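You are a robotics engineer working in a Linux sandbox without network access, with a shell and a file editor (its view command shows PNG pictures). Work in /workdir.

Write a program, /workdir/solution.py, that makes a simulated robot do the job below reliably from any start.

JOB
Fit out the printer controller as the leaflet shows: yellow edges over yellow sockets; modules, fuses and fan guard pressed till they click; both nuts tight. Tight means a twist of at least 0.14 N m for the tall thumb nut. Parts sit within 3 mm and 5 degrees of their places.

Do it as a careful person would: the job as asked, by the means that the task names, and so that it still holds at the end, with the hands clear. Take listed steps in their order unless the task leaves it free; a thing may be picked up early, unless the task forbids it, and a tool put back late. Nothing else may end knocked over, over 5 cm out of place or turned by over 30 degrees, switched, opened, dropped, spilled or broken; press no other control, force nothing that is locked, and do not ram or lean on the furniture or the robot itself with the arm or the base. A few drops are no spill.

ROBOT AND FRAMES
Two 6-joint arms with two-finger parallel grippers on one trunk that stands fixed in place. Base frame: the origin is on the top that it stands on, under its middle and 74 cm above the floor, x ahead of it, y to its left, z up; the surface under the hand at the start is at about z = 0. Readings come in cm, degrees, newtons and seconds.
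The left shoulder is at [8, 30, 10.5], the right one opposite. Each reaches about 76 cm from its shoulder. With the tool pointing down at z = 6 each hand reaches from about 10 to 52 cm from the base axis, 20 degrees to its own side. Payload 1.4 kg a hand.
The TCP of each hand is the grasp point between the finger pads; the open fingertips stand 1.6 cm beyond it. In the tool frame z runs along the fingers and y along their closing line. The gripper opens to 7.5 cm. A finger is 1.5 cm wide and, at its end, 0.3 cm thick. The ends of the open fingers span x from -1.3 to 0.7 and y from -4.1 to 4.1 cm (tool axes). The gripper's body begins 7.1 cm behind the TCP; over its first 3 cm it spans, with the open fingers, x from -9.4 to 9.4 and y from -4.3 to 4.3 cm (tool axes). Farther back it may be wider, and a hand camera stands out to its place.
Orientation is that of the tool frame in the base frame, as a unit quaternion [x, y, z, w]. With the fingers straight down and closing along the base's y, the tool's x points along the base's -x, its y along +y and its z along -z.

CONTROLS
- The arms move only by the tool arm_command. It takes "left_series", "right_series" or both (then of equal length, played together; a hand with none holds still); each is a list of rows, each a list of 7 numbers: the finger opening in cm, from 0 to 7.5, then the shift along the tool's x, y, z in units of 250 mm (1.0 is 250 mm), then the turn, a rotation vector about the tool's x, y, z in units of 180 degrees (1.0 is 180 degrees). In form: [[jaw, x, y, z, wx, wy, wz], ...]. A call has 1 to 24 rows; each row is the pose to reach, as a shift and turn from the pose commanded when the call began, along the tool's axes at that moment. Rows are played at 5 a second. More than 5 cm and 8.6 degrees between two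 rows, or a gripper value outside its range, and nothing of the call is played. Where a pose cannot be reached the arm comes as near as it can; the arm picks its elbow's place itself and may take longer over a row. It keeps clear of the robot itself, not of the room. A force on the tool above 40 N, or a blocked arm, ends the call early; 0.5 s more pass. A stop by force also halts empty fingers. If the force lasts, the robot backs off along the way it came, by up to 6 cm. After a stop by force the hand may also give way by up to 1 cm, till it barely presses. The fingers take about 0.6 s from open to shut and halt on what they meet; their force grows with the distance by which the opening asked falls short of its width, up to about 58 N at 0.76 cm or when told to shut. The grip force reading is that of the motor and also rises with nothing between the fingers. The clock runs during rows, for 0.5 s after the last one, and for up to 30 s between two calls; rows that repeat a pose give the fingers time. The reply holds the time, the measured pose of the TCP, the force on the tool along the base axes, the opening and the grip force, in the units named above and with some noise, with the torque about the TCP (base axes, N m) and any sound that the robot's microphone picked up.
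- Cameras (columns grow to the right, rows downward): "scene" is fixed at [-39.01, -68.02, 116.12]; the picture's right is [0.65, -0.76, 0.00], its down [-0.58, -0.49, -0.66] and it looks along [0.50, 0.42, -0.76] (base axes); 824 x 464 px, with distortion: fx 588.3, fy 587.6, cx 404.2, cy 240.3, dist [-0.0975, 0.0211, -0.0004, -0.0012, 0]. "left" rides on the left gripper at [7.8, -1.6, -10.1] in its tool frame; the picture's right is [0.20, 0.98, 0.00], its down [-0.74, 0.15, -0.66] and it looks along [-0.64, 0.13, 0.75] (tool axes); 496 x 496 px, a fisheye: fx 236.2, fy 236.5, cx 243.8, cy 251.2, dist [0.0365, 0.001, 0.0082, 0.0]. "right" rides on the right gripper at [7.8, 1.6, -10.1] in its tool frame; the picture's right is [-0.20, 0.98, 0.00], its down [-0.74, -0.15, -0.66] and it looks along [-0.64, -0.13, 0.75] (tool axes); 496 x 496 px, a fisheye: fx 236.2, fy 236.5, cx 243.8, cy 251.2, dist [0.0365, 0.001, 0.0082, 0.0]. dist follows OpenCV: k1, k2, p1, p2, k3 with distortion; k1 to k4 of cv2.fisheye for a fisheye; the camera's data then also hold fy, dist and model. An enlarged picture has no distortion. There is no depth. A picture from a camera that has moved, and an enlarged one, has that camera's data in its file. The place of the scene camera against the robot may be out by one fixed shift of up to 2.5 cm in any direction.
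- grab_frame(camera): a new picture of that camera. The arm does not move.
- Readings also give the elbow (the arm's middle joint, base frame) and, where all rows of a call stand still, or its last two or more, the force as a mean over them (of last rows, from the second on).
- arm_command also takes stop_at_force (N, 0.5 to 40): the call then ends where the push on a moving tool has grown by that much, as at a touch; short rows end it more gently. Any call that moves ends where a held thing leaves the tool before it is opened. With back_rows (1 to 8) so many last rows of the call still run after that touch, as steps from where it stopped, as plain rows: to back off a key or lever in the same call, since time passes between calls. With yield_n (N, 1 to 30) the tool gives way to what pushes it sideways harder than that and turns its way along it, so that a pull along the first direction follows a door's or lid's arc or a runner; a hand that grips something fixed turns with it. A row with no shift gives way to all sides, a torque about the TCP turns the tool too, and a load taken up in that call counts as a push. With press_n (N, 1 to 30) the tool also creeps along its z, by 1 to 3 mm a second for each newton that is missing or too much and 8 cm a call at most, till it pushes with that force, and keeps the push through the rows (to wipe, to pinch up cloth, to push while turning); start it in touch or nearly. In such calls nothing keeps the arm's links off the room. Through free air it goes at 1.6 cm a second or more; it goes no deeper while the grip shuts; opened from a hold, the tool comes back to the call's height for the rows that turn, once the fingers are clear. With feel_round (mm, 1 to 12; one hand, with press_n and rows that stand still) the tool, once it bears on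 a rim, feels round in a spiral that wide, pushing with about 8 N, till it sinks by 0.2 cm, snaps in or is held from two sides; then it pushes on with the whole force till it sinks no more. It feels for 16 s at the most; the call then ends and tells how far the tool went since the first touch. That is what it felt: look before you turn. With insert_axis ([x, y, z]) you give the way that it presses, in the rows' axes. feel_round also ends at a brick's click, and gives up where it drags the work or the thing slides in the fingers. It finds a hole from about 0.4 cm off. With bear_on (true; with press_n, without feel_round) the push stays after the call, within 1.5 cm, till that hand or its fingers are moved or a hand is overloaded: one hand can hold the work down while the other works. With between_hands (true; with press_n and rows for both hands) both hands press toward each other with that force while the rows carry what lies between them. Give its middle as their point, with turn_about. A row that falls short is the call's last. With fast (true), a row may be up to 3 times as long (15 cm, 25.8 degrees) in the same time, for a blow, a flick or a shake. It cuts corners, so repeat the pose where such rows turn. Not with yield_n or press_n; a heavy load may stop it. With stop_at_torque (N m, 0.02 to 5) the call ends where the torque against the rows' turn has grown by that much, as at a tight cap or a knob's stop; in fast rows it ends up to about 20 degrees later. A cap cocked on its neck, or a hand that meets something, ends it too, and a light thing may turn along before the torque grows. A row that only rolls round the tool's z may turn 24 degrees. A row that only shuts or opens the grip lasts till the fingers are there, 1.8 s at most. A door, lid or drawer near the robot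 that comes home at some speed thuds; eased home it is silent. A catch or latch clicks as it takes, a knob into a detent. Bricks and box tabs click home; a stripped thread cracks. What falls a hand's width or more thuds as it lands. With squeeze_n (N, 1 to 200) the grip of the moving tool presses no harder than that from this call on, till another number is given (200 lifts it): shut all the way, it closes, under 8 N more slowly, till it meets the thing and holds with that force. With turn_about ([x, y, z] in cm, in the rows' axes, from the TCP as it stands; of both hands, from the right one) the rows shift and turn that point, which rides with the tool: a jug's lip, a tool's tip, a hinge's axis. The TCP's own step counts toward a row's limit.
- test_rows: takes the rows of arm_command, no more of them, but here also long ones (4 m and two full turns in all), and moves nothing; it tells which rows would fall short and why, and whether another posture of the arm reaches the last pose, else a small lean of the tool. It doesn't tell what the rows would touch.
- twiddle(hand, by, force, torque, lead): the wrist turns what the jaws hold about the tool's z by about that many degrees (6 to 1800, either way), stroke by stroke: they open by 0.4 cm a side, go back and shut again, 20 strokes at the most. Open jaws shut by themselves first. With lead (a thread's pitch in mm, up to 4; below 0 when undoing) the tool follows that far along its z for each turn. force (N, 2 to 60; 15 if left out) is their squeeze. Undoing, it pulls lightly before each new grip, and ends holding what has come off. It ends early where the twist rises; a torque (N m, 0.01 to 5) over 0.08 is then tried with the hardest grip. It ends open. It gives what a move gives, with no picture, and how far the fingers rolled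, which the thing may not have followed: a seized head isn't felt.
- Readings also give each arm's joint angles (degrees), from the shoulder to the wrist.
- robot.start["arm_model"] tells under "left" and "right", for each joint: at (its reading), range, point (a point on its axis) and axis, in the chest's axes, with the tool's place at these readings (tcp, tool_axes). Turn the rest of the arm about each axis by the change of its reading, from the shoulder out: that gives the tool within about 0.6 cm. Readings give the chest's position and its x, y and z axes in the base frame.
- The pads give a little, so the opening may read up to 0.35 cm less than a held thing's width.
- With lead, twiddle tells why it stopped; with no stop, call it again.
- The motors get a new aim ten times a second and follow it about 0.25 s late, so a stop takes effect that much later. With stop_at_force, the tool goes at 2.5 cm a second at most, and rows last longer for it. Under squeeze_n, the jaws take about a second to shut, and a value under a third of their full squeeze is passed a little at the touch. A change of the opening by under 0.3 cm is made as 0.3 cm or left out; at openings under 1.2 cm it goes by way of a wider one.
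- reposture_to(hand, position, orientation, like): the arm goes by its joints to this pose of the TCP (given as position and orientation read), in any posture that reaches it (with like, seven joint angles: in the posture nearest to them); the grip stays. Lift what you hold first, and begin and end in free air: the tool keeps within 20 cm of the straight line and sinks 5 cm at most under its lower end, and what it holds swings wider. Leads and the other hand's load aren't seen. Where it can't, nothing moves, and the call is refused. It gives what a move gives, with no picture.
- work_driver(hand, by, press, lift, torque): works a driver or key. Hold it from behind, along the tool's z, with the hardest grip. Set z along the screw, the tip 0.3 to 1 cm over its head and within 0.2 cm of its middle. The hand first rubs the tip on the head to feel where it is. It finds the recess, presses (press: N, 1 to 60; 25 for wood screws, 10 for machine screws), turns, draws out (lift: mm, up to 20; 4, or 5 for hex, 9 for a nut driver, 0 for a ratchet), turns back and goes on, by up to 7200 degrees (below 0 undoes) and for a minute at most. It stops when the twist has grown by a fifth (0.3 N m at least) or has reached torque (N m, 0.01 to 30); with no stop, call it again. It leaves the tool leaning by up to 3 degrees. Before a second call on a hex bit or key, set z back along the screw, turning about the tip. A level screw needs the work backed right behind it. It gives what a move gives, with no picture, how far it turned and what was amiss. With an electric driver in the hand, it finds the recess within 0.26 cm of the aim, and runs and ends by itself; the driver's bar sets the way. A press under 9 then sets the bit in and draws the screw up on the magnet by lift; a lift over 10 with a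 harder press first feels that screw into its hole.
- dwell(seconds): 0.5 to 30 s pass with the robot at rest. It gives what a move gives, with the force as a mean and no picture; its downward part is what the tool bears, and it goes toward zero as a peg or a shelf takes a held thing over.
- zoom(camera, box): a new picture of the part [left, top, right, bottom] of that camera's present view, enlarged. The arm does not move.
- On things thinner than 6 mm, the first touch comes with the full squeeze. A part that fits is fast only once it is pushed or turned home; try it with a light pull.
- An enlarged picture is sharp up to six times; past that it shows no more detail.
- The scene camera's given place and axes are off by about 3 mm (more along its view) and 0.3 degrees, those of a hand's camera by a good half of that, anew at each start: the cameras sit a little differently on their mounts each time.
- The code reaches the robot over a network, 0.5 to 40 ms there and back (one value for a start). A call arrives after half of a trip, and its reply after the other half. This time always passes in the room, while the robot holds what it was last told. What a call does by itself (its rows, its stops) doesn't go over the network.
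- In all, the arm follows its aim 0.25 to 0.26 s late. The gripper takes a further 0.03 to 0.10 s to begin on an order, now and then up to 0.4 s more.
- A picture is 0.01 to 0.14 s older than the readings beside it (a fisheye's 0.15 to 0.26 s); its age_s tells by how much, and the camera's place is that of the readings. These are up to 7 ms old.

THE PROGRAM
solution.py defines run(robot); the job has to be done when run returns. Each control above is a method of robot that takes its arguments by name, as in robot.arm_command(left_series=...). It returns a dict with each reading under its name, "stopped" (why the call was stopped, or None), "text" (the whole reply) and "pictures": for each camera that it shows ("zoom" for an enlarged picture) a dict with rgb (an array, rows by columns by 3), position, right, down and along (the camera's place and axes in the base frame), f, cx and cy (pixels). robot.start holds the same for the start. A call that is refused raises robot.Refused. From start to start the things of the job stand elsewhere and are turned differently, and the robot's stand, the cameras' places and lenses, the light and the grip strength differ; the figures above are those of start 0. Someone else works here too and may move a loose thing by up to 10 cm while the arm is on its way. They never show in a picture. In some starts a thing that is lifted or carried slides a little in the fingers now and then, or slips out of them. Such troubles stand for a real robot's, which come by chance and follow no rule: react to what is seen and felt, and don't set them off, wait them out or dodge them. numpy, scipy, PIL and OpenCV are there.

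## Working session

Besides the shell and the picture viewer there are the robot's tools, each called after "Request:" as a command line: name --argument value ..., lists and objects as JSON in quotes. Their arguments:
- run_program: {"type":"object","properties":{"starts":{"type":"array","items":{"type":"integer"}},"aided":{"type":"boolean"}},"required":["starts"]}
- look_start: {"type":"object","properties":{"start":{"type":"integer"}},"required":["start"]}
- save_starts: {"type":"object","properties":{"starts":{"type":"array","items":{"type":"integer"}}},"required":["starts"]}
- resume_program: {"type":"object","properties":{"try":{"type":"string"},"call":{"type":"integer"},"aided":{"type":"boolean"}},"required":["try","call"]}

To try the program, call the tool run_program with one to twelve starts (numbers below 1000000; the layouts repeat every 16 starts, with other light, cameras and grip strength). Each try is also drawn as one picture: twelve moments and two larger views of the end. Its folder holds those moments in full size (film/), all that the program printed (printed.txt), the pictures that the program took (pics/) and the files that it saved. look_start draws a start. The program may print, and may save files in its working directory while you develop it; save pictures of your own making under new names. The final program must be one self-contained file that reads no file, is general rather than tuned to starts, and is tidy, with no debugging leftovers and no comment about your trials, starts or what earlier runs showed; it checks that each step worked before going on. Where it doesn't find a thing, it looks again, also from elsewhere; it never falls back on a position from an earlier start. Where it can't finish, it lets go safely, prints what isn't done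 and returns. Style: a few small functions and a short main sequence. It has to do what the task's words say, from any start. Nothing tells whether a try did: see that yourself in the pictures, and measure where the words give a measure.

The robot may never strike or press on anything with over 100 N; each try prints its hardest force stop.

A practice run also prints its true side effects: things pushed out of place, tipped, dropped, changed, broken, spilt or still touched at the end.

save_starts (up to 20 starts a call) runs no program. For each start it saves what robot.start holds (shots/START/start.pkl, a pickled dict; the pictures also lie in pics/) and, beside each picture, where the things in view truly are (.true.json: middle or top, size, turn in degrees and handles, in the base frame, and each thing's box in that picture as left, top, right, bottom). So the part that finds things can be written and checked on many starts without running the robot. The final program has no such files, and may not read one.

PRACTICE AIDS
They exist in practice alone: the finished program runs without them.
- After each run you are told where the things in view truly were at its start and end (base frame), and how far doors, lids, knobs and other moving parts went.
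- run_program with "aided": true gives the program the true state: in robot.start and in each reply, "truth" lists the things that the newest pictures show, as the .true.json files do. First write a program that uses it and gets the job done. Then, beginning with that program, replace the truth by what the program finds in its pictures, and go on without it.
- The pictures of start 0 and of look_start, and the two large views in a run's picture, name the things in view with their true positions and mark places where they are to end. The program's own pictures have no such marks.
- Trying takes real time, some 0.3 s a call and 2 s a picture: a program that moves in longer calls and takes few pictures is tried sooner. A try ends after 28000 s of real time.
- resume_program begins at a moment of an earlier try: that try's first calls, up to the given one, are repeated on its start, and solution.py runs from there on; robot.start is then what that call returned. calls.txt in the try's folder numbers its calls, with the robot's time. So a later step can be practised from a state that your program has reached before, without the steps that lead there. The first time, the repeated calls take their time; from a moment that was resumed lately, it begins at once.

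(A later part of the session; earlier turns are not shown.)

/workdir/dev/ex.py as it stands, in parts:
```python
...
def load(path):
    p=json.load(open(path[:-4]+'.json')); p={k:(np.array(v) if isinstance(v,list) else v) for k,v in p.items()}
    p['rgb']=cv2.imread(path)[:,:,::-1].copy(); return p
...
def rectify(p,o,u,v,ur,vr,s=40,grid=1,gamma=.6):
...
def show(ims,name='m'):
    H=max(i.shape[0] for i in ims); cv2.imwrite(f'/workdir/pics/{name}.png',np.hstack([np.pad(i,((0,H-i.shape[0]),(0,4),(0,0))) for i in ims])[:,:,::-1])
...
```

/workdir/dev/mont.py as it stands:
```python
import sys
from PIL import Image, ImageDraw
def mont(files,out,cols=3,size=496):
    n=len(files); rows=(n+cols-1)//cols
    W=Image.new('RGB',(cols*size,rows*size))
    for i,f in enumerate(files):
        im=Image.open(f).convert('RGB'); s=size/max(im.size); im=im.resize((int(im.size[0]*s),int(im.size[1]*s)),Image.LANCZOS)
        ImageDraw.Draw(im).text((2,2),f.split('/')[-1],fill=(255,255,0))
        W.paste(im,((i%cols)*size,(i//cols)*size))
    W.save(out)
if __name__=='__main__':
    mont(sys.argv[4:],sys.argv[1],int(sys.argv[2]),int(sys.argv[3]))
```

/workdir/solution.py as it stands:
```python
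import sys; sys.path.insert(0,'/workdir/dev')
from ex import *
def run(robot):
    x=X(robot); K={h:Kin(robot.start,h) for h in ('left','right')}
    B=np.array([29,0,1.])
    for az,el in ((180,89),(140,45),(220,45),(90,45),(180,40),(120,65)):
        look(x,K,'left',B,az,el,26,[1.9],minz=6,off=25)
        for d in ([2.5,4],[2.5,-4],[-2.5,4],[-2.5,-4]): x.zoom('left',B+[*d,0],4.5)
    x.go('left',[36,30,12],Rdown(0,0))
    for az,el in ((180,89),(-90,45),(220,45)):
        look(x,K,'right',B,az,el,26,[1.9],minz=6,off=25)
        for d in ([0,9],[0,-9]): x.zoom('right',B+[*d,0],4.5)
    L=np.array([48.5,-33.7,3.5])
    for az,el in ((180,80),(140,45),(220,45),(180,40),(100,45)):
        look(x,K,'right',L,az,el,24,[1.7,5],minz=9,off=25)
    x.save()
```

View /workdir/pics/m.png

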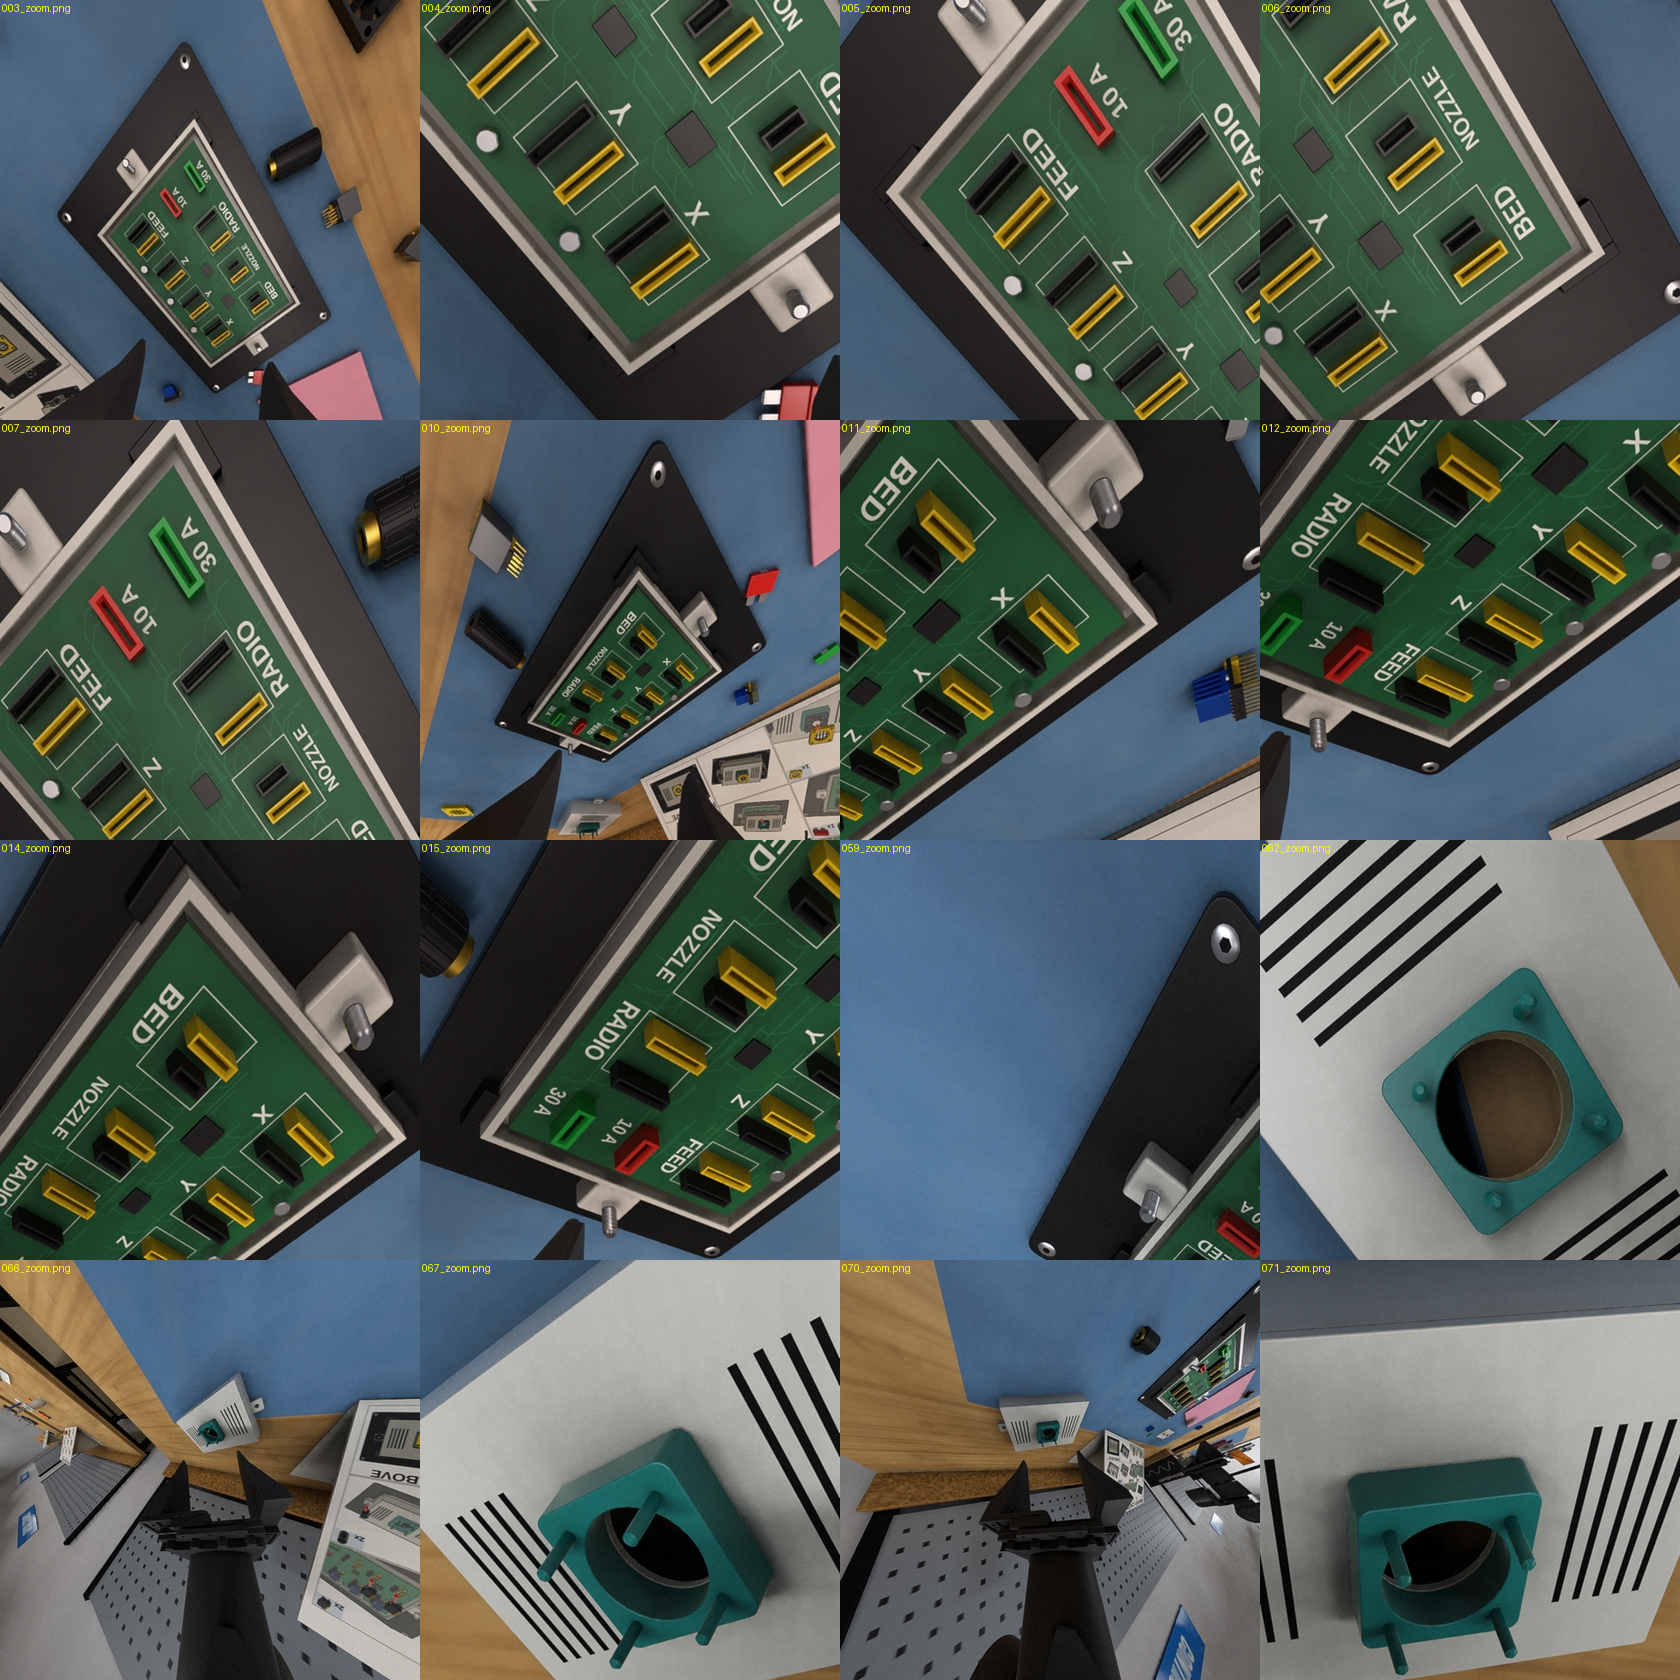

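```bash
cd /workdir
python3 - <<'E'
import sys; sys.path.insert(0,'dev')
from ex import *
p=load('runs/002_start0/pics/006_zoom.png')
def hit(p,uv,z):
    d=p['along']+p['right']*(uv[0]-p['cx'])/p['f']+p['down']*(uv[1]-p['cy'])/p['f']; return p['position']+d*(z-p['position'][2])/d[2]
S=np.array([hit(p,uv,.55) for uv in [(337,49),(631,241),(460,403),(162,191)]]); print(S,S.mean(0),np.linalg.norm(S-np.roll(S,1,0),axis=1))
c=S.mean(0); u=(S[0]+S[1]-S[2]-S[3]); u/=np.linalg.norm(u); v=np.cross([0,0,1],u); print(np.degrees(np.arctan2(u[1],u[0])))
c[2]=1.0
show([rectify(p,c,v,u,(-13,13),(-9,9),56,gamma=.7)])
E
```

```text
[[ 35.831   9.673   0.55 ]
 [ 35.716 -12.481   0.55 ]
 [ 21.443 -12.462   0.55 ]
 [ 21.566   9.764   0.55 ]] [28.639 -1.377  0.55 ] [14.265 22.154 14.273 22.227]
-0.2210092960369018
```

View /workdir/pics/m.png

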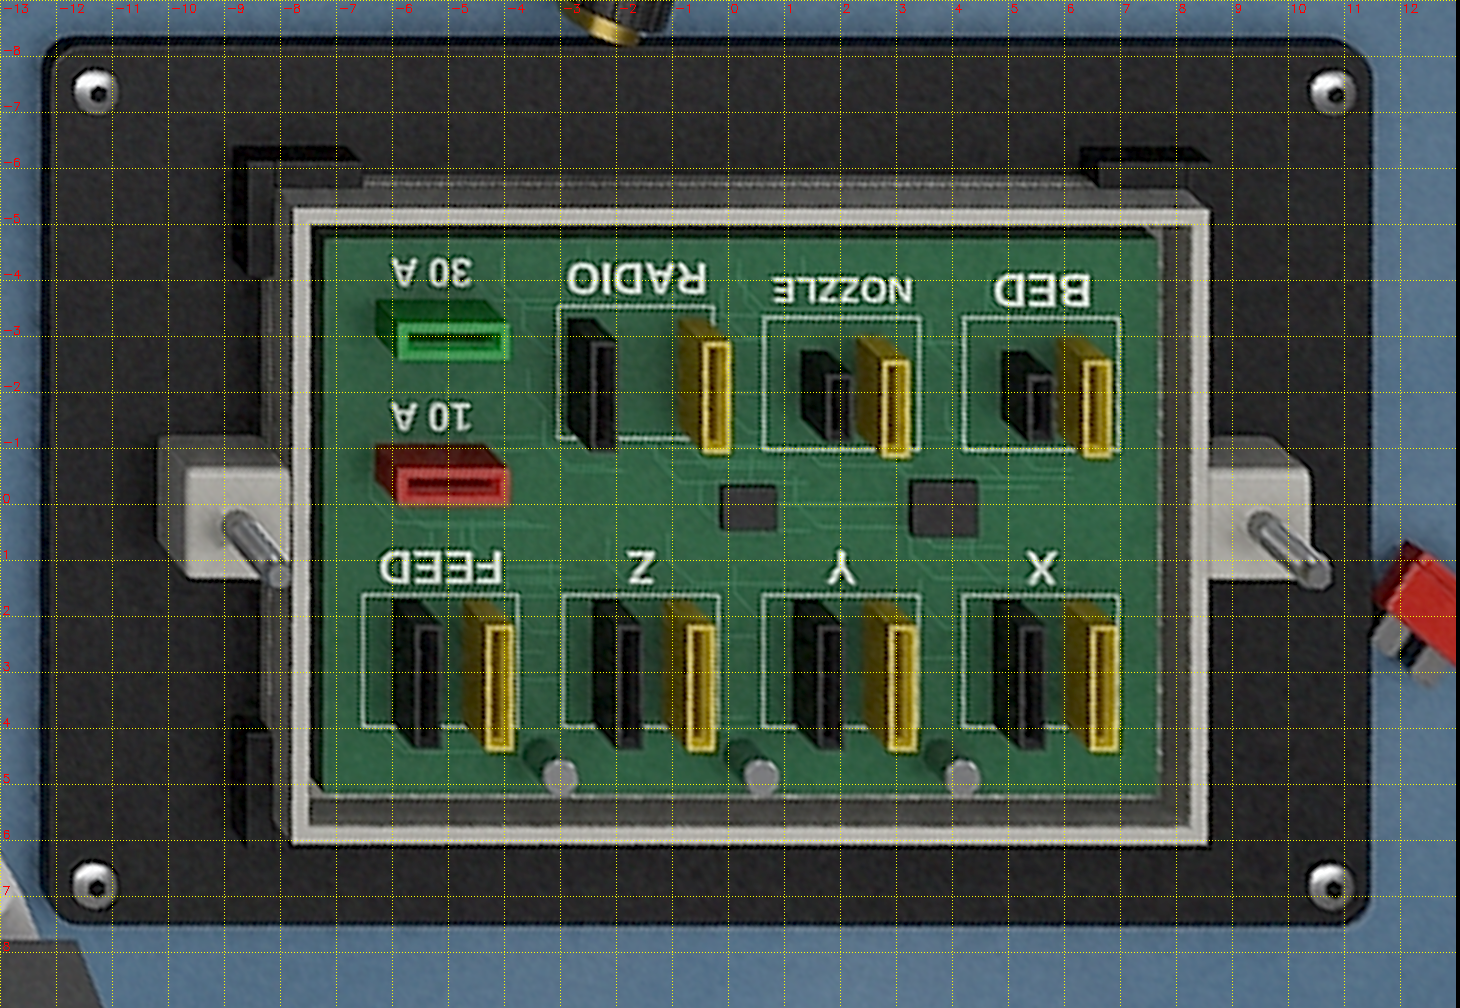

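Request:
save_starts --starts '[16,33,50,67,84,101,118,135,152,169,186,203,220,237,254,271]'

```text
shots/16: start.pkl, pics/000_scene.true.json, pics/000_right.true.json, pics/000_left.true.json
shots/33: start.pkl, pics/000_scene.true.json, pics/000_right.true.json, pics/000_left.true.json
shots/50: start.pkl, pics/000_scene.true.json, pics/000_right.true.json, pics/000_left.true.json
shots/67: start.pkl, pics/000_scene.true.json, pics/000_right.true.json, pics/000_left.true.json
shots/84: start.pkl, pics/000_scene.true.json, pics/000_right.true.json, pics/000_left.true.json
shots/101: start.pkl, pics/000_scene.true.json, pics/000_right.true.json, pics/000_left.true.json
shots/118: start.pkl, pics/000_scene.true.json, pics/000_right.true.json, pics/000_left.true.json
shots/135: start.pkl, pics/000_scene.true.json, pics/000_right.true.json, pics/000_left.true.json
shots/152: start.pkl, pics/000_scene.true.json, pics/000_right.true.json, pics/000_left.true.json
shots/169: start.pkl, pics/000_scene.true.json, pics/000_right.true.json, pics/000_left.true.json
shots/186: start.pkl, pics/000_scene.true.json, pics/000_right.true.json, pics/000_left.true.json
shots/203: start.pkl, pics/000_scene.true.json, pics/000_right.true.json, pics/000_left.true.json
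shots/220: start.pkl, pics/000_scene.true.json, pics/000_right.true.json, pics/000_left.true.json
shots/237: start.pkl, pics/000_scene.true.json, pics/000_right.true.json, pics/000_left.true.json
shots/254: start.pkl, pics/000_scene.true.json, pics/000_right.true.json, pics/000_left.true.json
shots/271: start.pkl, pics/000_scene.true.json, pics/000_right.true.json, pics/000_left.true.json
```

```bash
cd /workdir; python3 - <<'E'
import sys,glob,os; sys.path.insert(0,'dev')
from ex import *
S=sorted(int(s) for s in os.listdir('shots'))
tiles=[]
for s in S:
    row=[]
    for c in ('left','right'):
        im=cv2.imread(f'shots/{s}/pics/000_{c}.png')[:,:,::-1]
        f=im.astype(np.float32)/255; hsv=cv2.cvtColor(cv2.blur(f,(5,5)),cv2.COLOR_RGB2HSV)
        mat=(abs(hsv[...,0]-210)<20)&(hsv[...,1]>.25)&(hsv[...,2]>.15); wood=(abs(hsv[...,0]-32)<12)&(hsv[...,1]>.4)&(hsv[...,2]>.3)
        mat[250:]=False; wood[330:]=False
        row.append('mat %s wood %s'%(np.median(im[mat],0).astype(int),np.median(im[wood],0).astype(int)))
        if c=='left': tiles.append(im[10:210:,40:456][::1,::1])
    if s%3==0: print(s,*row)
T=[cv2.resize(t,(312,150),interpolation=cv2.INTER_AREA) for t in tiles]
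show([np.vstack(T[i:i+8]) for i in range(0,32,8)])
E
```

```text
0 mat [ 70  93 117] wood [137  96  55] mat [ 64  92 122] wood [133 101  60]
3 mat [ 62  95 128] wood [137 112  69] mat [ 64  92 116] wood [134 102  58]
6 mat [ 60  89 121] wood [118  91  55] mat [ 70 100 134] wood [135 102  65]
9 mat [ 71 101 122] wood [148 115  66] mat [ 84 121 147] wood [172 135  77]
12 mat [52 72 91] wood [125  91  54] mat [ 52  78 101] wood [109  82  47]
15 mat [55 76 92] wood [128  91  50] mat [56 78 95] wood [120  86  45]
33 mat [ 61  86 103] wood [131  98  56] mat [ 62  91 112] wood [125  96  52]
84 mat [103 143 173] wood [203 157  91] mat [ 81 116 146] wood [163 127  74]
135 mat [ 68  96 124] wood [134 100  58] mat [ 57  81 103] wood [132  96  54]
186 mat [ 70  95 109] wood [146 106  55] mat [51 68 79] wood [120  83  42]
237 mat [ 71 103 132] wood [158 126  79] mat [ 81 117 153] wood [157 123  75]
```

View /workdir/pics/m.png

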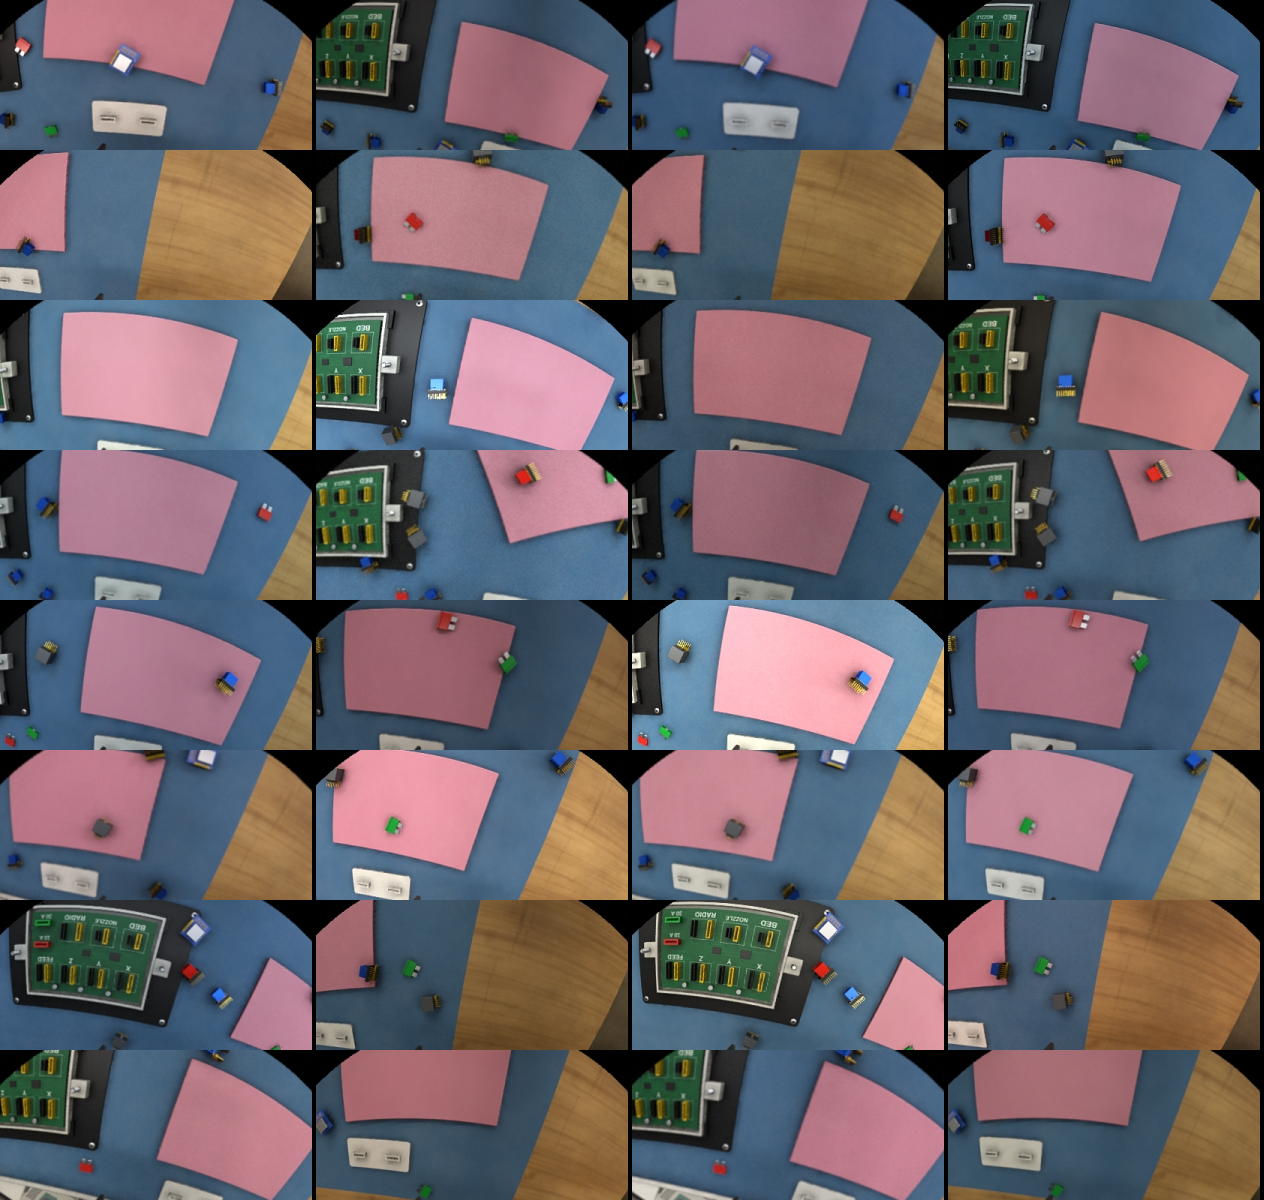

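```bash
mkdir -p /workdir/src; cd /workdir; cat > src/a_geometry.py <<'E'
import itertools

import cv2
import numpy as np
from scipy.spatial.transform import Rotation

# ---------------------------------------------------------------- poses (4 x 4, lengths in cm)

X, Y, Z = np.eye(3)


def pose(position=(0, 0, 0), axes=None):
    result = np.eye(4)
    result[:3, 3] = position
    if axes is not None:
        result[:3, :3] = axes
    return result


def turn(axis, degrees):
    vector = unit(axis) * np.radians(degrees)
    return pose(axes=cv2.Rodrigues(vector)[0])


def inverse(frame):
    return pose(-frame[:3, :3].T @ frame[:3, 3], frame[:3, :3].T)


def moved(frame, points):
    return np.asarray(points, float) @ frame[:3, :3].T + frame[:3, 3]


def shifted(frame, offset):
    return pose(offset) @ frame


def unit(vector):
    vector = np.asarray(vector, float)
    return vector / np.maximum(np.linalg.norm(vector, axis=-1, keepdims=True), 1e-12)


def from_twist(twist):
    """The pose for a shift and a rotation vector."""
    return pose(twist[:3], cv2.Rodrigues(np.array(twist[3:], float))[0])


def to_twist(frame):
    return np.r_[frame[:3, 3], Rotation.from_matrix(frame[:3, :3]).as_rotvec()]


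def apart(first, second):
    """Distance in cm and angle in degrees between two poses."""
    twist = to_twist(inverse(first) @ second)
    return np.linalg.norm(twist[:3]), np.degrees(np.linalg.norm(twist[3:]))


def between(first, second, share):
    return first @ from_twist(share * to_twist(inverse(first) @ second))


def angle_between(first, second):
    return np.degrees(np.arccos(np.clip(unit(first) @ unit(second), -1, 1)))


def frame_along(z_axis, x_hint, position=(0, 0, 0)):
    z_axis = unit(z_axis)
    y_axis = unit(np.cross(z_axis, x_hint))
    return pose(position, np.column_stack([np.cross(y_axis, z_axis), y_axis, z_axis]))
E
cat > src/b_solids.py <<'E'
# ---------------------------------------------------------------- shapes made of convex solids

COLOURS = ("blue", "red", "green", "yellow", "dark", "grey", "light", "board", "teal", "mat", "wood", "pink")
NOTHING = -1


def prism(outline, low, high, colour):
    """A solid as its lower ring, its upper ring (both anticlockwise) and its colour."""
    outline = np.asarray(outline, float)
    rings = [np.column_stack([outline, np.full(len(outline), z)]) for z in (low, high)]
    return rings[0], rings[1], colour


def box(x, y, length, width, low, high, colour, corner=0.0):
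    signs = np.array([(1, 1), (-1, 1), (-1, -1), (1, -1)])
    outline = signs * (length / 2 - corner, width / 2 - corner) + (x, y)
    if corner:
        angles = np.radians(np.arange(4)[:, None] * 90 + np.linspace(0, 90, 5))
        outline = outline[:, None] + corner * np.stack([np.cos(angles), np.sin(angles)], -1)
    return prism(outline.reshape(-1, 2), low, high, colour)


def rod(x, y, diameter, low, high, colour, sides=16):
    angles = np.arange(sides) * 2 * np.pi / sides
    return prism((x, y) + diameter / 2 * np.column_stack([np.cos(angles), np.sin(angles)]), low, high, colour)


class Shape:
    """Convex solids that can be hit by rays, with points spaced along their edges."""

    def __init__(self, solids, spacing=0.12):
        self.solids = solids
        normals, offsets, self.first_face, corners, edges = [], [], [], [], []
        for index, (low, high, _) in enumerate(solids):
            n, face, corner = len(low), len(normals), len(corners)
            self.first_face.append(face)
            cap = unit(np.cross(low[1] - low[0], low[-1] - low[0]))
            normals += [*unit(np.cross(np.roll(low, -1, 0) - low, high - low)), -cap, cap]
            offsets += [*low, low[0], high[0]]
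            corners += [*low, *high]
            for i in range(n):
                j = (i + 1) % n
                edges += [(corner + i, corner + j, face + i, face + n, index),
                          (corner + n + i, corner + n + j, face + i, face + n + 1, index),
                          (corner + j, corner + n + j, face + i, face + j, index)]
        self.normals, self.corners, edges = np.array(normals), np.array(corners), np.array(edges)
        self.offsets = (self.normals * np.array(offsets)).sum(1)
        self.colours = np.array([COLOURS.index(solid[2]) for solid in solids])
        self.centre = (self.corners.min(0) + self.corners.max(0)) / 2
        self.radius = np.linalg.norm(self.corners - self.centre, axis=1).max()
        lengths = np.linalg.norm(self.corners[edges[:, 1]] - self.corners[edges[:, 0]], axis=1)
        counts = np.where(lengths > 0.3 * spacing, np.maximum(1, np.round(lengths / spacing)), 0).astype(int)
        self.edges = np.repeat(edges, counts, axis=0)
        self.shares = np.concatenate([(np.arange(count) + 0.5) / max(count, 1) for count in counts])[:, None]
        start, end = self.corners[self.edges[:, 0]], self.corners[self.edges[:, 1]]
        self.points, self.tangents = start + self.shares * (end - start), unit(end - start)
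        self.sharp = (self.normals[self.edges[:, 2]] * self.normals[self.edges[:, 3]]).sum(1) < 0.6

    def cast(self, eye, rays):
        """For rays from one point: how many ray lengths away each hits, and the colour that it hits."""
        slopes = self.normals.astype(np.float32) @ rays.T.astype(np.float32)
        slopes[slopes == 0] = 1e-9
        steps = (self.offsets - self.normals @ eye).astype(np.float32)[:, None] / slopes
        enter, leave = np.where(slopes < 0, steps, -np.inf), np.where(slopes > 0, steps, np.inf)
        spans = list(zip(self.first_face, self.first_face[1:] + [None]))
        enter = np.array([enter[first:last].max(0) for first, last in spans])
        leave = np.array([leave[first:last].min(0) for first, last in spans])
        enter[(enter > leave) | (enter < 0)] = np.inf
        depth = enter.min(0)
        return depth, np.where(np.isfinite(depth), self.colours[enter.argmin(0)], NOTHING)

    def facing_edges(self, eye):
        """Indices of the edge points that make a line as seen from the eye, unless something hides them."""
        front = self.normals @ eye > self.offsets
        one, other = front[self.edges[:, 2]], front[self.edges[:, 3]]
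        return np.flatnonzero((one != other) | (one & other & self.sharp))
E
cat > dev/pm.py <<'E'
# parametric models for measuring
import sys; sys.path.insert(0,'/workdir/dev')
for f in ('a_geometry','b_solids'): exec(open(f'/workdir/src/{f}.py').read())
from types import SimpleNamespace as NS
def header(p,x,y,L,col):
    return [box(x,y,L,p.sw,p.zp,p.zs,col), box(x,y,L-p.wall2x,p.sw-p.wall2,p.zs,p.zs+.002,'dark')]
def outline(x,y,L,W,z,t):
    return [box(x,y,L+t,W+t,z,z+.002,'light'),box(x,y,L-t,W-t,z,z+.004,'board')]
BOARD=dict(PL=15.8,PW=23.6,zpl=.4,TL=11.4,TW=16.4,zr=1.7,rim=.3,zp=1.3,zs=2.15,sw=.5,wall2=.26,wall2x=.26,xd=2.6,pitch=3.6,rd=.645,Ld=2.28,
  xr=-2.4,rr=.5,Lry=1.78,Lrb=1.27,xm=-2.6,ym=-1.9,rm=1.0,Lm=2.05,xg=-3.6,xf=-1.0,yf=-5.5,fw=.72,fl=2.0,zf=2.1,fsw=.3,fsl=1.6,ys=9.1,bl=2.05,bw=1.9,zb=1.65,ds=.55,zst=3.1,
  xc=4.2,dc=.63,zc=2.1,oL=2.4,oW=2.8,ot=.05,xch=-.2,zch=1.42,c1L=1.0,c1W=1.2,c2L=.8,c2W=1.0,sx=7.1,sy=11.0,oxr=-2.4,oxm=-2.6,oym=-1.9)
def board(p):
    s=[box(0,0,p.PL,p.PW,0,p.zpl,'dark',.6),box(0,0,10,15,p.zpl,p.zp,'board')]
    for g in (1,-1):
        s+=[box(g*(p.TL-p.rim)/2,0,p.rim,p.TW,p.zpl,p.zr,'light'),box(0,g*(p.TW-p.rim)/2,p.TL,p.rim,p.zpl,p.zr,'light'),
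            box(0,g*(p.TW/2+p.bw/2),p.bl,p.bw,p.zpl,p.zb,'light',.2),rod(0,g*p.ys,p.ds,p.zb,p.zst,'grey')]
    for k in (1.5,.5,-.5,-1.5):
        s+=header(p,p.xd,k*p.pitch+p.rd,p.Ld,'yellow')+header(p,p.xd,k*p.pitch-p.rd,p.Ld,'dark')+outline(p.xd,k*p.pitch,p.oL,p.oW,p.zp,p.ot)
    for k in (1.5,.5):
        s+=header(p,p.xr,k*p.pitch+p.rr,p.Lry,'yellow')+header(p,p.xr,k*p.pitch-p.rr,p.Lrb,'dark')+outline(p.oxr,k*p.pitch,p.oL,p.oW,p.zp,p.ot)
    s+=header(p,p.xm,p.ym+p.rm,p.Lm,'yellow')+header(p,p.xm,p.ym-p.rm,p.Lm,'dark')+outline(p.oxm,p.oym,p.oL,p.oW,p.zp,p.ot)
    for x,c in ((p.xg,'green'),(p.xf,'red')):
        s+=[box(x,p.yf,p.fw,p.fl,p.zp,p.zf,c),box(x,p.yf,p.fsw,p.fsl,p.zf,p.zf+.002,'dark')]
    s+=[rod(p.xc,k*p.pitch,p.dc,p.zp,p.zc,'grey') for k in (-1,0,1)]
    s+=[box(p.xch,p.pitch,p.c1L,p.c1W,p.zp,p.zch,'dark'),box(p.xch,0,p.c2L,p.c2W,p.zp,p.zch,'dark')]
    return s
E
cat > dev/ba.py <<'E'
from pm import *
from ex import load, show
import pickle
from scipy.ndimage import map_coordinates
class V:
    def __init__(s,p):
        s.rgb=p['rgb']; s.f=p['f']; s.c=np.array([p['cx'],p['cy']])
        s.T=pose(p['position'],Rotation.from_matrix(np.array([p['right'],p['down'],p['along']]).T).as_matrix()); s.g={}
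    def proj(s,M,P):
        c=moved(M,P); return s.c+s.f*c[...,:2]/c[...,2:]
    def grad(s,sig):
        if sig not in s.g:
            im=cv2.GaussianBlur((s.rgb.astype(np.float32)/255)**.75,(0,0),sig)
            s.g[sig]=(cv2.Sobel(im,-1,1,0,ksize=1)*sig,cv2.Sobel(im,-1,0,1,ksize=1)*sig)
        return s.g[sig]
def visible(sh,v,M):
    eye=inverse(M)[:3,3]; i=sh.facing_edges(eye); uv=v.proj(M,sh.points[i]); H,W=v.rgb.shape[:2]
    i=i[(uv>4).all(1)&(uv<(W-5,H-5)).all(1)]
    r=sh.points[i]-eye; d,_=sh.cast(eye,r); return i[(1-d)*np.linalg.norm(r,axis=1)<.012]
def match(sh,v,M,R):
    i=visible(sh,v,M); uv=v.proj(M,sh.points[i]); t=unit(v.proj(M,sh.points[i]+.01*sh.tangents[i])-uv); n=t[:,::-1]*(1,-1)
    step=max(.5,R/8); ts=np.arange(-16,17)*step if R>2 else np.arange(-8,9)*step
    gx,gy=v.grad(.8 if R<=4 else 1.5 if R<12 else 2.5)
    q=(uv[:,None]+ts[None,:,None]*n[:,None]).astype(np.float32)
    a=cv2.remap(gx,q[...,0],q[...,1],cv2.INTER_LINEAR); b=cv2.remap(gy,q[...,0],q[...,1],cv2.INTER_LINEAR)
    gn=np.linalg.norm(a*n[:,0,None,None]+b*n[:,1,None,None],axis=2); gt=np.linalg.norm(a*t[:,0,None,None]+b*t[:,1,None,None],axis=2)
    pk=np.zeros_like(gn); pk[:,1:-1]=(gn[:,1:-1]>=gn[:,:-2])&(gn[:,1:-1]>gn[:,2:])
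    w=pk*(gn>2.5*gt)*gn**2/(gn**2+.06**2)*np.exp(-.5*(ts/R)**2); k=w.argmax(1).clip(1,len(ts)-2); r=np.arange(len(i))
    l,c,h=gn[r,k-1],gn[r,k],gn[r,k+1]; off=ts[k]+step*np.clip(.5*(l-h)/np.minimum(l-2*c+h,-1e-9),-.5,.5)
    return i,uv,n,off,w[r,k]**2/(w.sum(1)+.05)
def jac(sh,v,M,i,uv,n):
    C=pose(sh.centre)
    return np.array([((v.proj(M@C@from_twist(np.eye(6)[k]*1e-4)@inverse(C),sh.points[i])-uv)*n).sum(1)/1e-4 for k in range(6)]).T
def fit(sh,v,M,Rs=(16,12,8,6,4,3,2,1.5,1.5),pri=(1,1,1,.2,.2,.2)):
    C=pose(sh.centre)
    for R in Rs:
        i,uv,n,off,w=match(sh,v,M,R); J=jac(sh,v,M,i,uv,n); x=np.zeros(6)
        for _ in range(6):
            ww=w/(1+((off-J@x)/(R*.4))**2); x=np.linalg.solve((J.T*ww)@J+np.diag(R**2/np.square(pri)),(J.T*ww)@off)
        M=M@C@from_twist(x)@inverse(C)
    return M,float((w*(abs(off)<1)).mean())
def shiftsearch(sh,v,M,rad=60,sig=2.5):
    i=visible(sh,v,M); uv=v.proj(M,sh.points[i]); t=unit(v.proj(M,sh.points[i]+.01*sh.tangents[i])-uv); n=t[:,::-1]*(1,-1)
    gx,gy=v.grad(sig); a=(gx*gx-gy*gy).sum(2); b=2*(gx*gy).sum(2); m=np.hypot(a,b)+.05**2; F=np.dstack([a/m,b/m])
    Tm=np.zeros_like(F); u=np.round(uv).astype(int); np.add.at(Tm,(u[:,1],u[:,0]),np.c_[n[:,0]**2-n[:,1]**2,2*n[:,0]*n[:,1]])
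    S=cv2.matchTemplate(np.pad(F,((rad,rad),(rad,rad),(0,0))),Tm,cv2.TM_CCORR); y,x=np.unravel_index(S.argmax(),S.shape)
    c=moved(M,sh.points[i].mean(0)); return pose(np.r_[(np.array([x,y])-rad)/v.f*c[2],0])@M,S.max()/len(i)
def draw(sh,v,M,z=1,crop=None):
    im=cv2.resize((255*(v.rgb/255)**.7).astype(np.uint8),None,fx=z,fy=z,interpolation=cv2.INTER_CUBIC); uv=(v.proj(M,sh.points[visible(sh,v,M)])+.5)*z-.5
    for u in np.round(uv).astype(int): im[u[1],u[0]]=(255,0,255); im[u[1]+1,u[0]]=(255,255,255)
    if crop:
        c=((v.proj(M,sh.centre)+.5)*z).astype(int)+crop; im=np.pad(im,((crop,crop),(crop,crop),(0,0)))[c[1]-crop:c[1]+crop,c[0]-crop:c[0]+crop]
    return im
def bundle(build,P,views,Ms,fixed=(),Rs=(4,3,2,1.5,1.2,1,1),spacing=.1,sig=.1):
    keys=[k for k in P if k not in fixed]; P=dict(P); P0=dict(P)
    for R in Rs:
        sh=Shape(build(NS(**P)),spacing); C=pose(sh.centre); dP=[]
        for k in keys:
            Q=dict(P); Q[k]+=1e-4; c=np.concatenate([np.r_[s[0],s[1]] for s in build(NS(**Q))])
            dP.append((c[sh.edges[:,0]]*(1-sh.shares)+c[sh.edges[:,1]]*sh.shares-sh.points)/1e-4)
        N=len(keys); rows=[]
        for j,(v,M) in enumerate(zip(views,Ms)):
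            i,uv,n,off,w=match(sh,v,M,R); J=np.zeros((len(i),N+6*len(views))); J[:,N+6*j:N+6*j+6]=jac(sh,v,M,i,uv,n)
            for k in range(N): J[:,k]=((v.proj(M,sh.points[i]+1e-4*dP[k][i])-uv)*n).sum(1)/1e-4
            rows.append((J[w>.1],off[w>.1],w[w>.1]))
        J,off,w=[np.concatenate(a) for a in zip(*rows)]; x=np.zeros(J.shape[1]); L=np.r_[np.full(N,1/sig**2),np.full(6*len(views),1.)]
        x0=np.r_[[P0[k]-P[k] for k in keys],np.zeros(6*len(views))]
        for _ in range(4):
            ww=w/(1+((off-J@x)/(R*.5))**2); H=(J.T*ww)@J+np.diag(L); x=np.linalg.solve(H,(J.T*ww)@off+L*x0)
        for k,key in enumerate(keys): P[key]+=x[k]
        Ms=[M@C@from_twist(x[N+6*j:N+6*j+6])@inverse(C) for j,M in enumerate(Ms)]
    sd=np.sqrt(np.diag(np.linalg.inv(H)))[:N]
    print('rms',np.sqrt(np.average((off-J@x)**2,weights=ww)).round(2),' '.join('%s=%.3f%s'%(k,P[k],'?' if s>.01 else '') for k,s in zip(keys,sd)))
    return P,Ms
E
cat > dev/t1.py <<'E'
from ba import *
import glob,time
fs=sorted(glob.glob('/workdir/runs/006_start0/pics/*_zoom.png'))[:37]
sh=Shape(board(NS(**BOARD)),.25); B=pose([28.5,-1.2,0]); out=[]
for f in fs:
    v=V(load(f)); M=inverse(v.T)@B; best=None
    if v.f<450:
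        for a in (-6,-3,0,3,6):
            M1,s=shiftsearch(sh,v,M@turn(Z,a),60,1.5)
            if best is None or s>best[1]: best=M1,s
        M,s=fit(sh,v,best[0],(8,6,6,4,4,3,3,2,2,1.5,1.5)); M0=M; T0=v.T
    else:
        M,s=fit(sh,v,M0,(6,4,3,2,2,1.5,1.5))
    out.append((f,M,s)); print(f[-12:-9],int(v.f),round(s,2),end=' | ')
pickle.dump(out,open('/workdir/dev/board0.pkl','wb'))
show([draw(sh,V(load(out[k][0])),out[k][1]) for k in (2,6,12)])
E
cd dev; time python3 t1.py
```

```text
003 271 0.44 | 004 959 0.45 | 005 733 0.46 | 006 846 0.51 | 007 677 0.51 | 010 278 0.38 | 011 783 0.35 | 012 919 0.37 | 014 724 0.38 | 015 840 0.34 | 016 783 0.35 | 017 919 0.37 | 018 724 0.38 | 019 840 0.34 | 022 272 0.42 | 023 900 0.38 | 024 878 0.37 | 025 727 0.39 | 026 741 0.41 | 030 278 0.43 | 031 800 0.46 | 032 920 0.34 | 033 711 0.41 | 034 825 0.35 | 037 277 0.47 | 038 829 0.44 | 039 926 0.4 | 040 699 0.48 | 041 783 0.46 | 046 271 0.34 | 047 530 0.21 | 048 965 0.46 | 051 273 0.43 | 052 786 0.42 | 053 765 0.4 | 057 278 0.26 | 058 913 0.26 | 
real	0m6.345s
user	0m11.192s
sys	0m1.089s
```

View /workdir/pics/m.png

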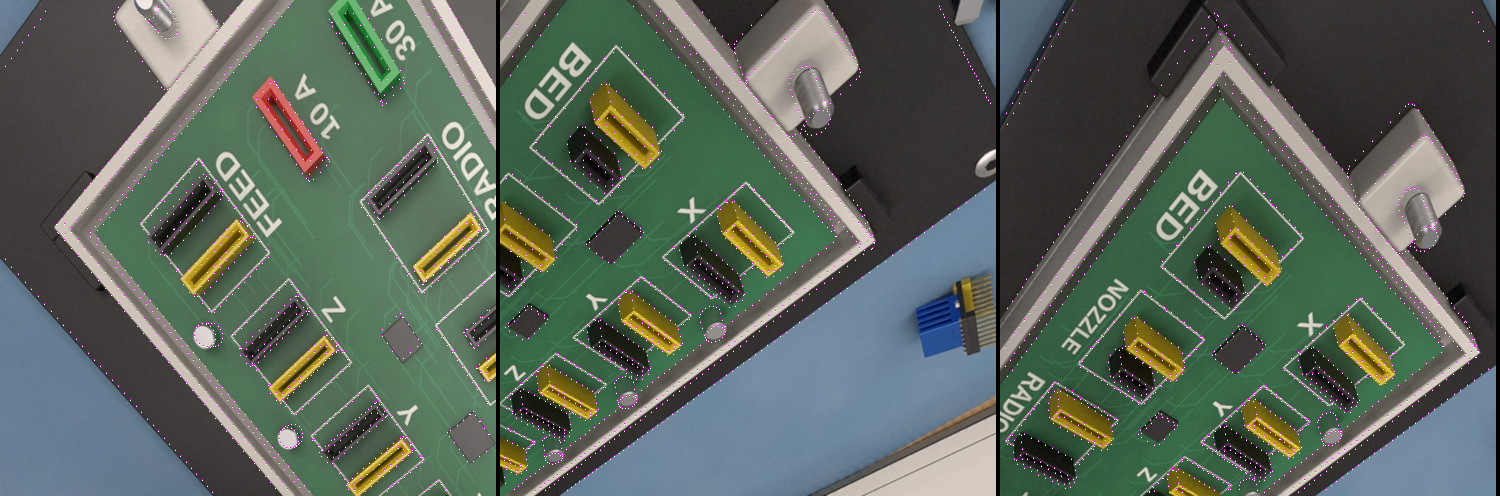

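```bash
cd /workdir/dev; cat > t2.py <<'E'
from ba import *
out=[o for o in pickle.load(open('board0.pkl','rb')) if o[2]>.3]
views=[V(load(o[0])) for o in out]; Ms=[o[1] for o in out]
P,Ms=bundle(board,BOARD,views,Ms,fixed=('pitch','zpl','sx','sy'),spacing=.2,Rs=(4,3,3,2,2,1.5,1.2,1,1))
pickle.dump((P,[o[0] for o in out],Ms),open('board1.pkl','wb'))
sh=Shape(board(NS(**P)),.15)
show([draw(sh,views[k],Ms[k],2)[100:900,50:850] for k in (2,6)])
E
time python3 t2.py
```

```text
rms 0.28 PL=15.982 PW=23.979 TL=11.427 TW=16.420 zr=1.621 rim=0.296 zp=1.339 zs=2.128 sw=0.496 wall2=0.174 wall2x=0.157 xd=2.598 rd=0.635 Ld=2.236 xr=-2.401 rr=0.500 Lry=1.731 Lrb=1.220 xm=-2.601 ym=-1.901 rm=1.000 Lm=1.986 xg=-3.600 xf=-0.999 yf=-5.602 fw=0.656 fl=1.992 zf=2.127 fsw=0.327 fsl=1.668 ys=9.170 bl=1.999 bw=1.894 zb=1.538 ds=0.540 zst=3.072 xc=4.299 dc=0.651 zc=1.982 oL=2.380 oW=2.785 ot=0.072 xch=-0.195 zch=1.455 c1L=1.011 c1W=1.209 c2L=0.808 c2W=1.201 oxr=-2.407 oxm=-2.606 oym=-1.907
real	0m13.854s
user	0m24.901s
sys	0m2.009s
```

View /workdir/pics/m.png

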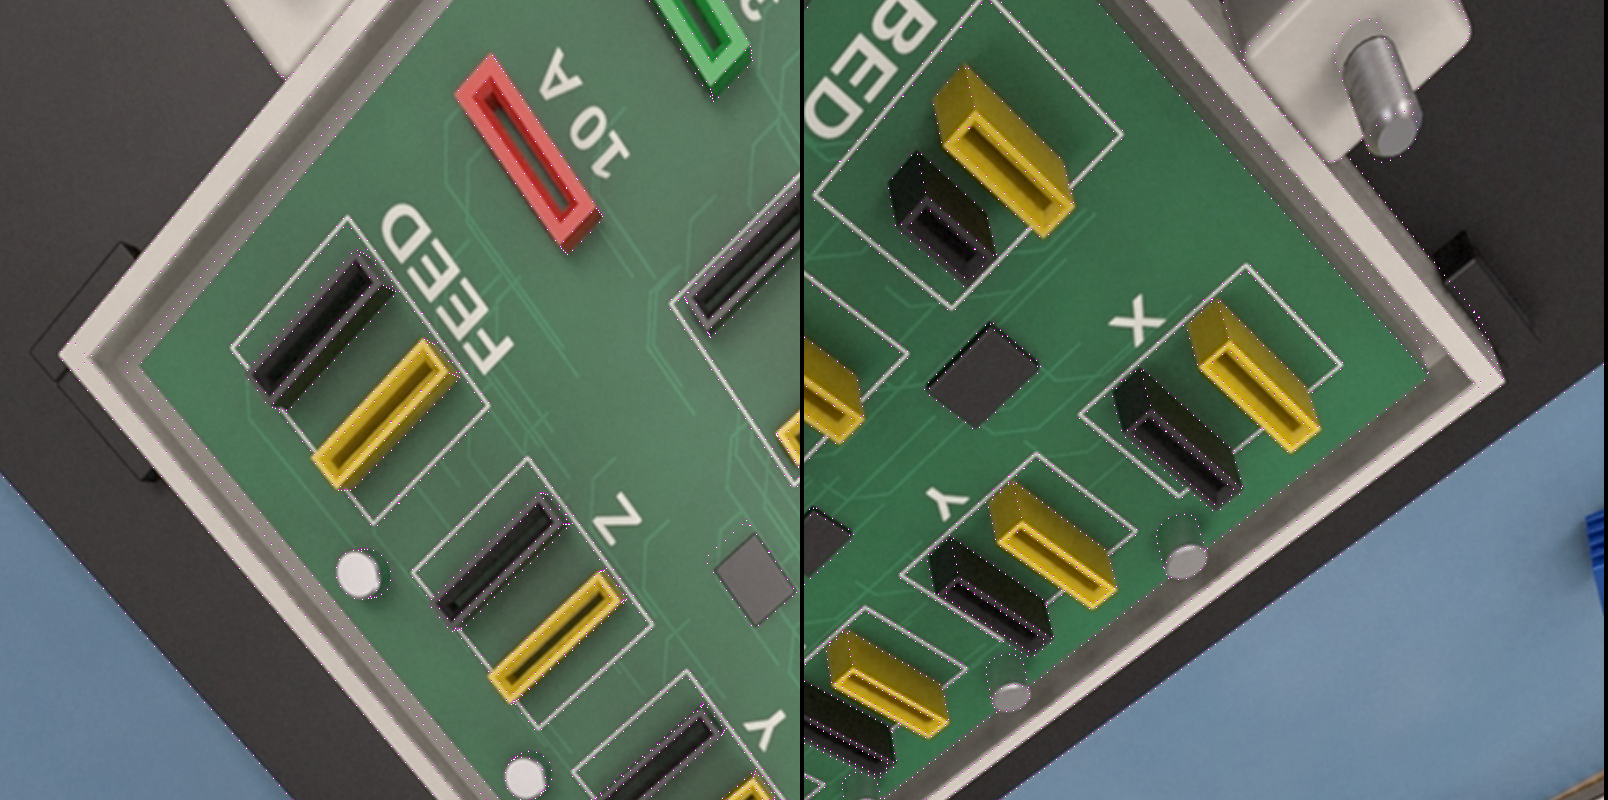

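```bash
cd /workdir; python3 - <<'E'
import sys; sys.path.insert(0,'dev')
from ex import *
def c(n,x,y,r=130):
    im=cv2.imread(f'runs/005_start0/pics/{n}_zoom.png')[:,:,::-1]; im=(255*(im/255)**.55).astype(np.uint8)
    return cv2.resize(im[y-r:y+r,x-r:x+r],(400,400),interpolation=cv2.INTER_CUBIC)
show([np.vstack([c('003',235,260),c('017',200,220),c('058',210,245,150)]),np.vstack([c('006',220,265),c('027',185,280),c('065',240,205,150)]),np.vstack([c('083',230,265),c('024',180,215),c('044',240,255)]),np.vstack([c('010',245,240),c('108',280,255,140),c('112',270,320,140)])])
E
```

```text
(no output)
```

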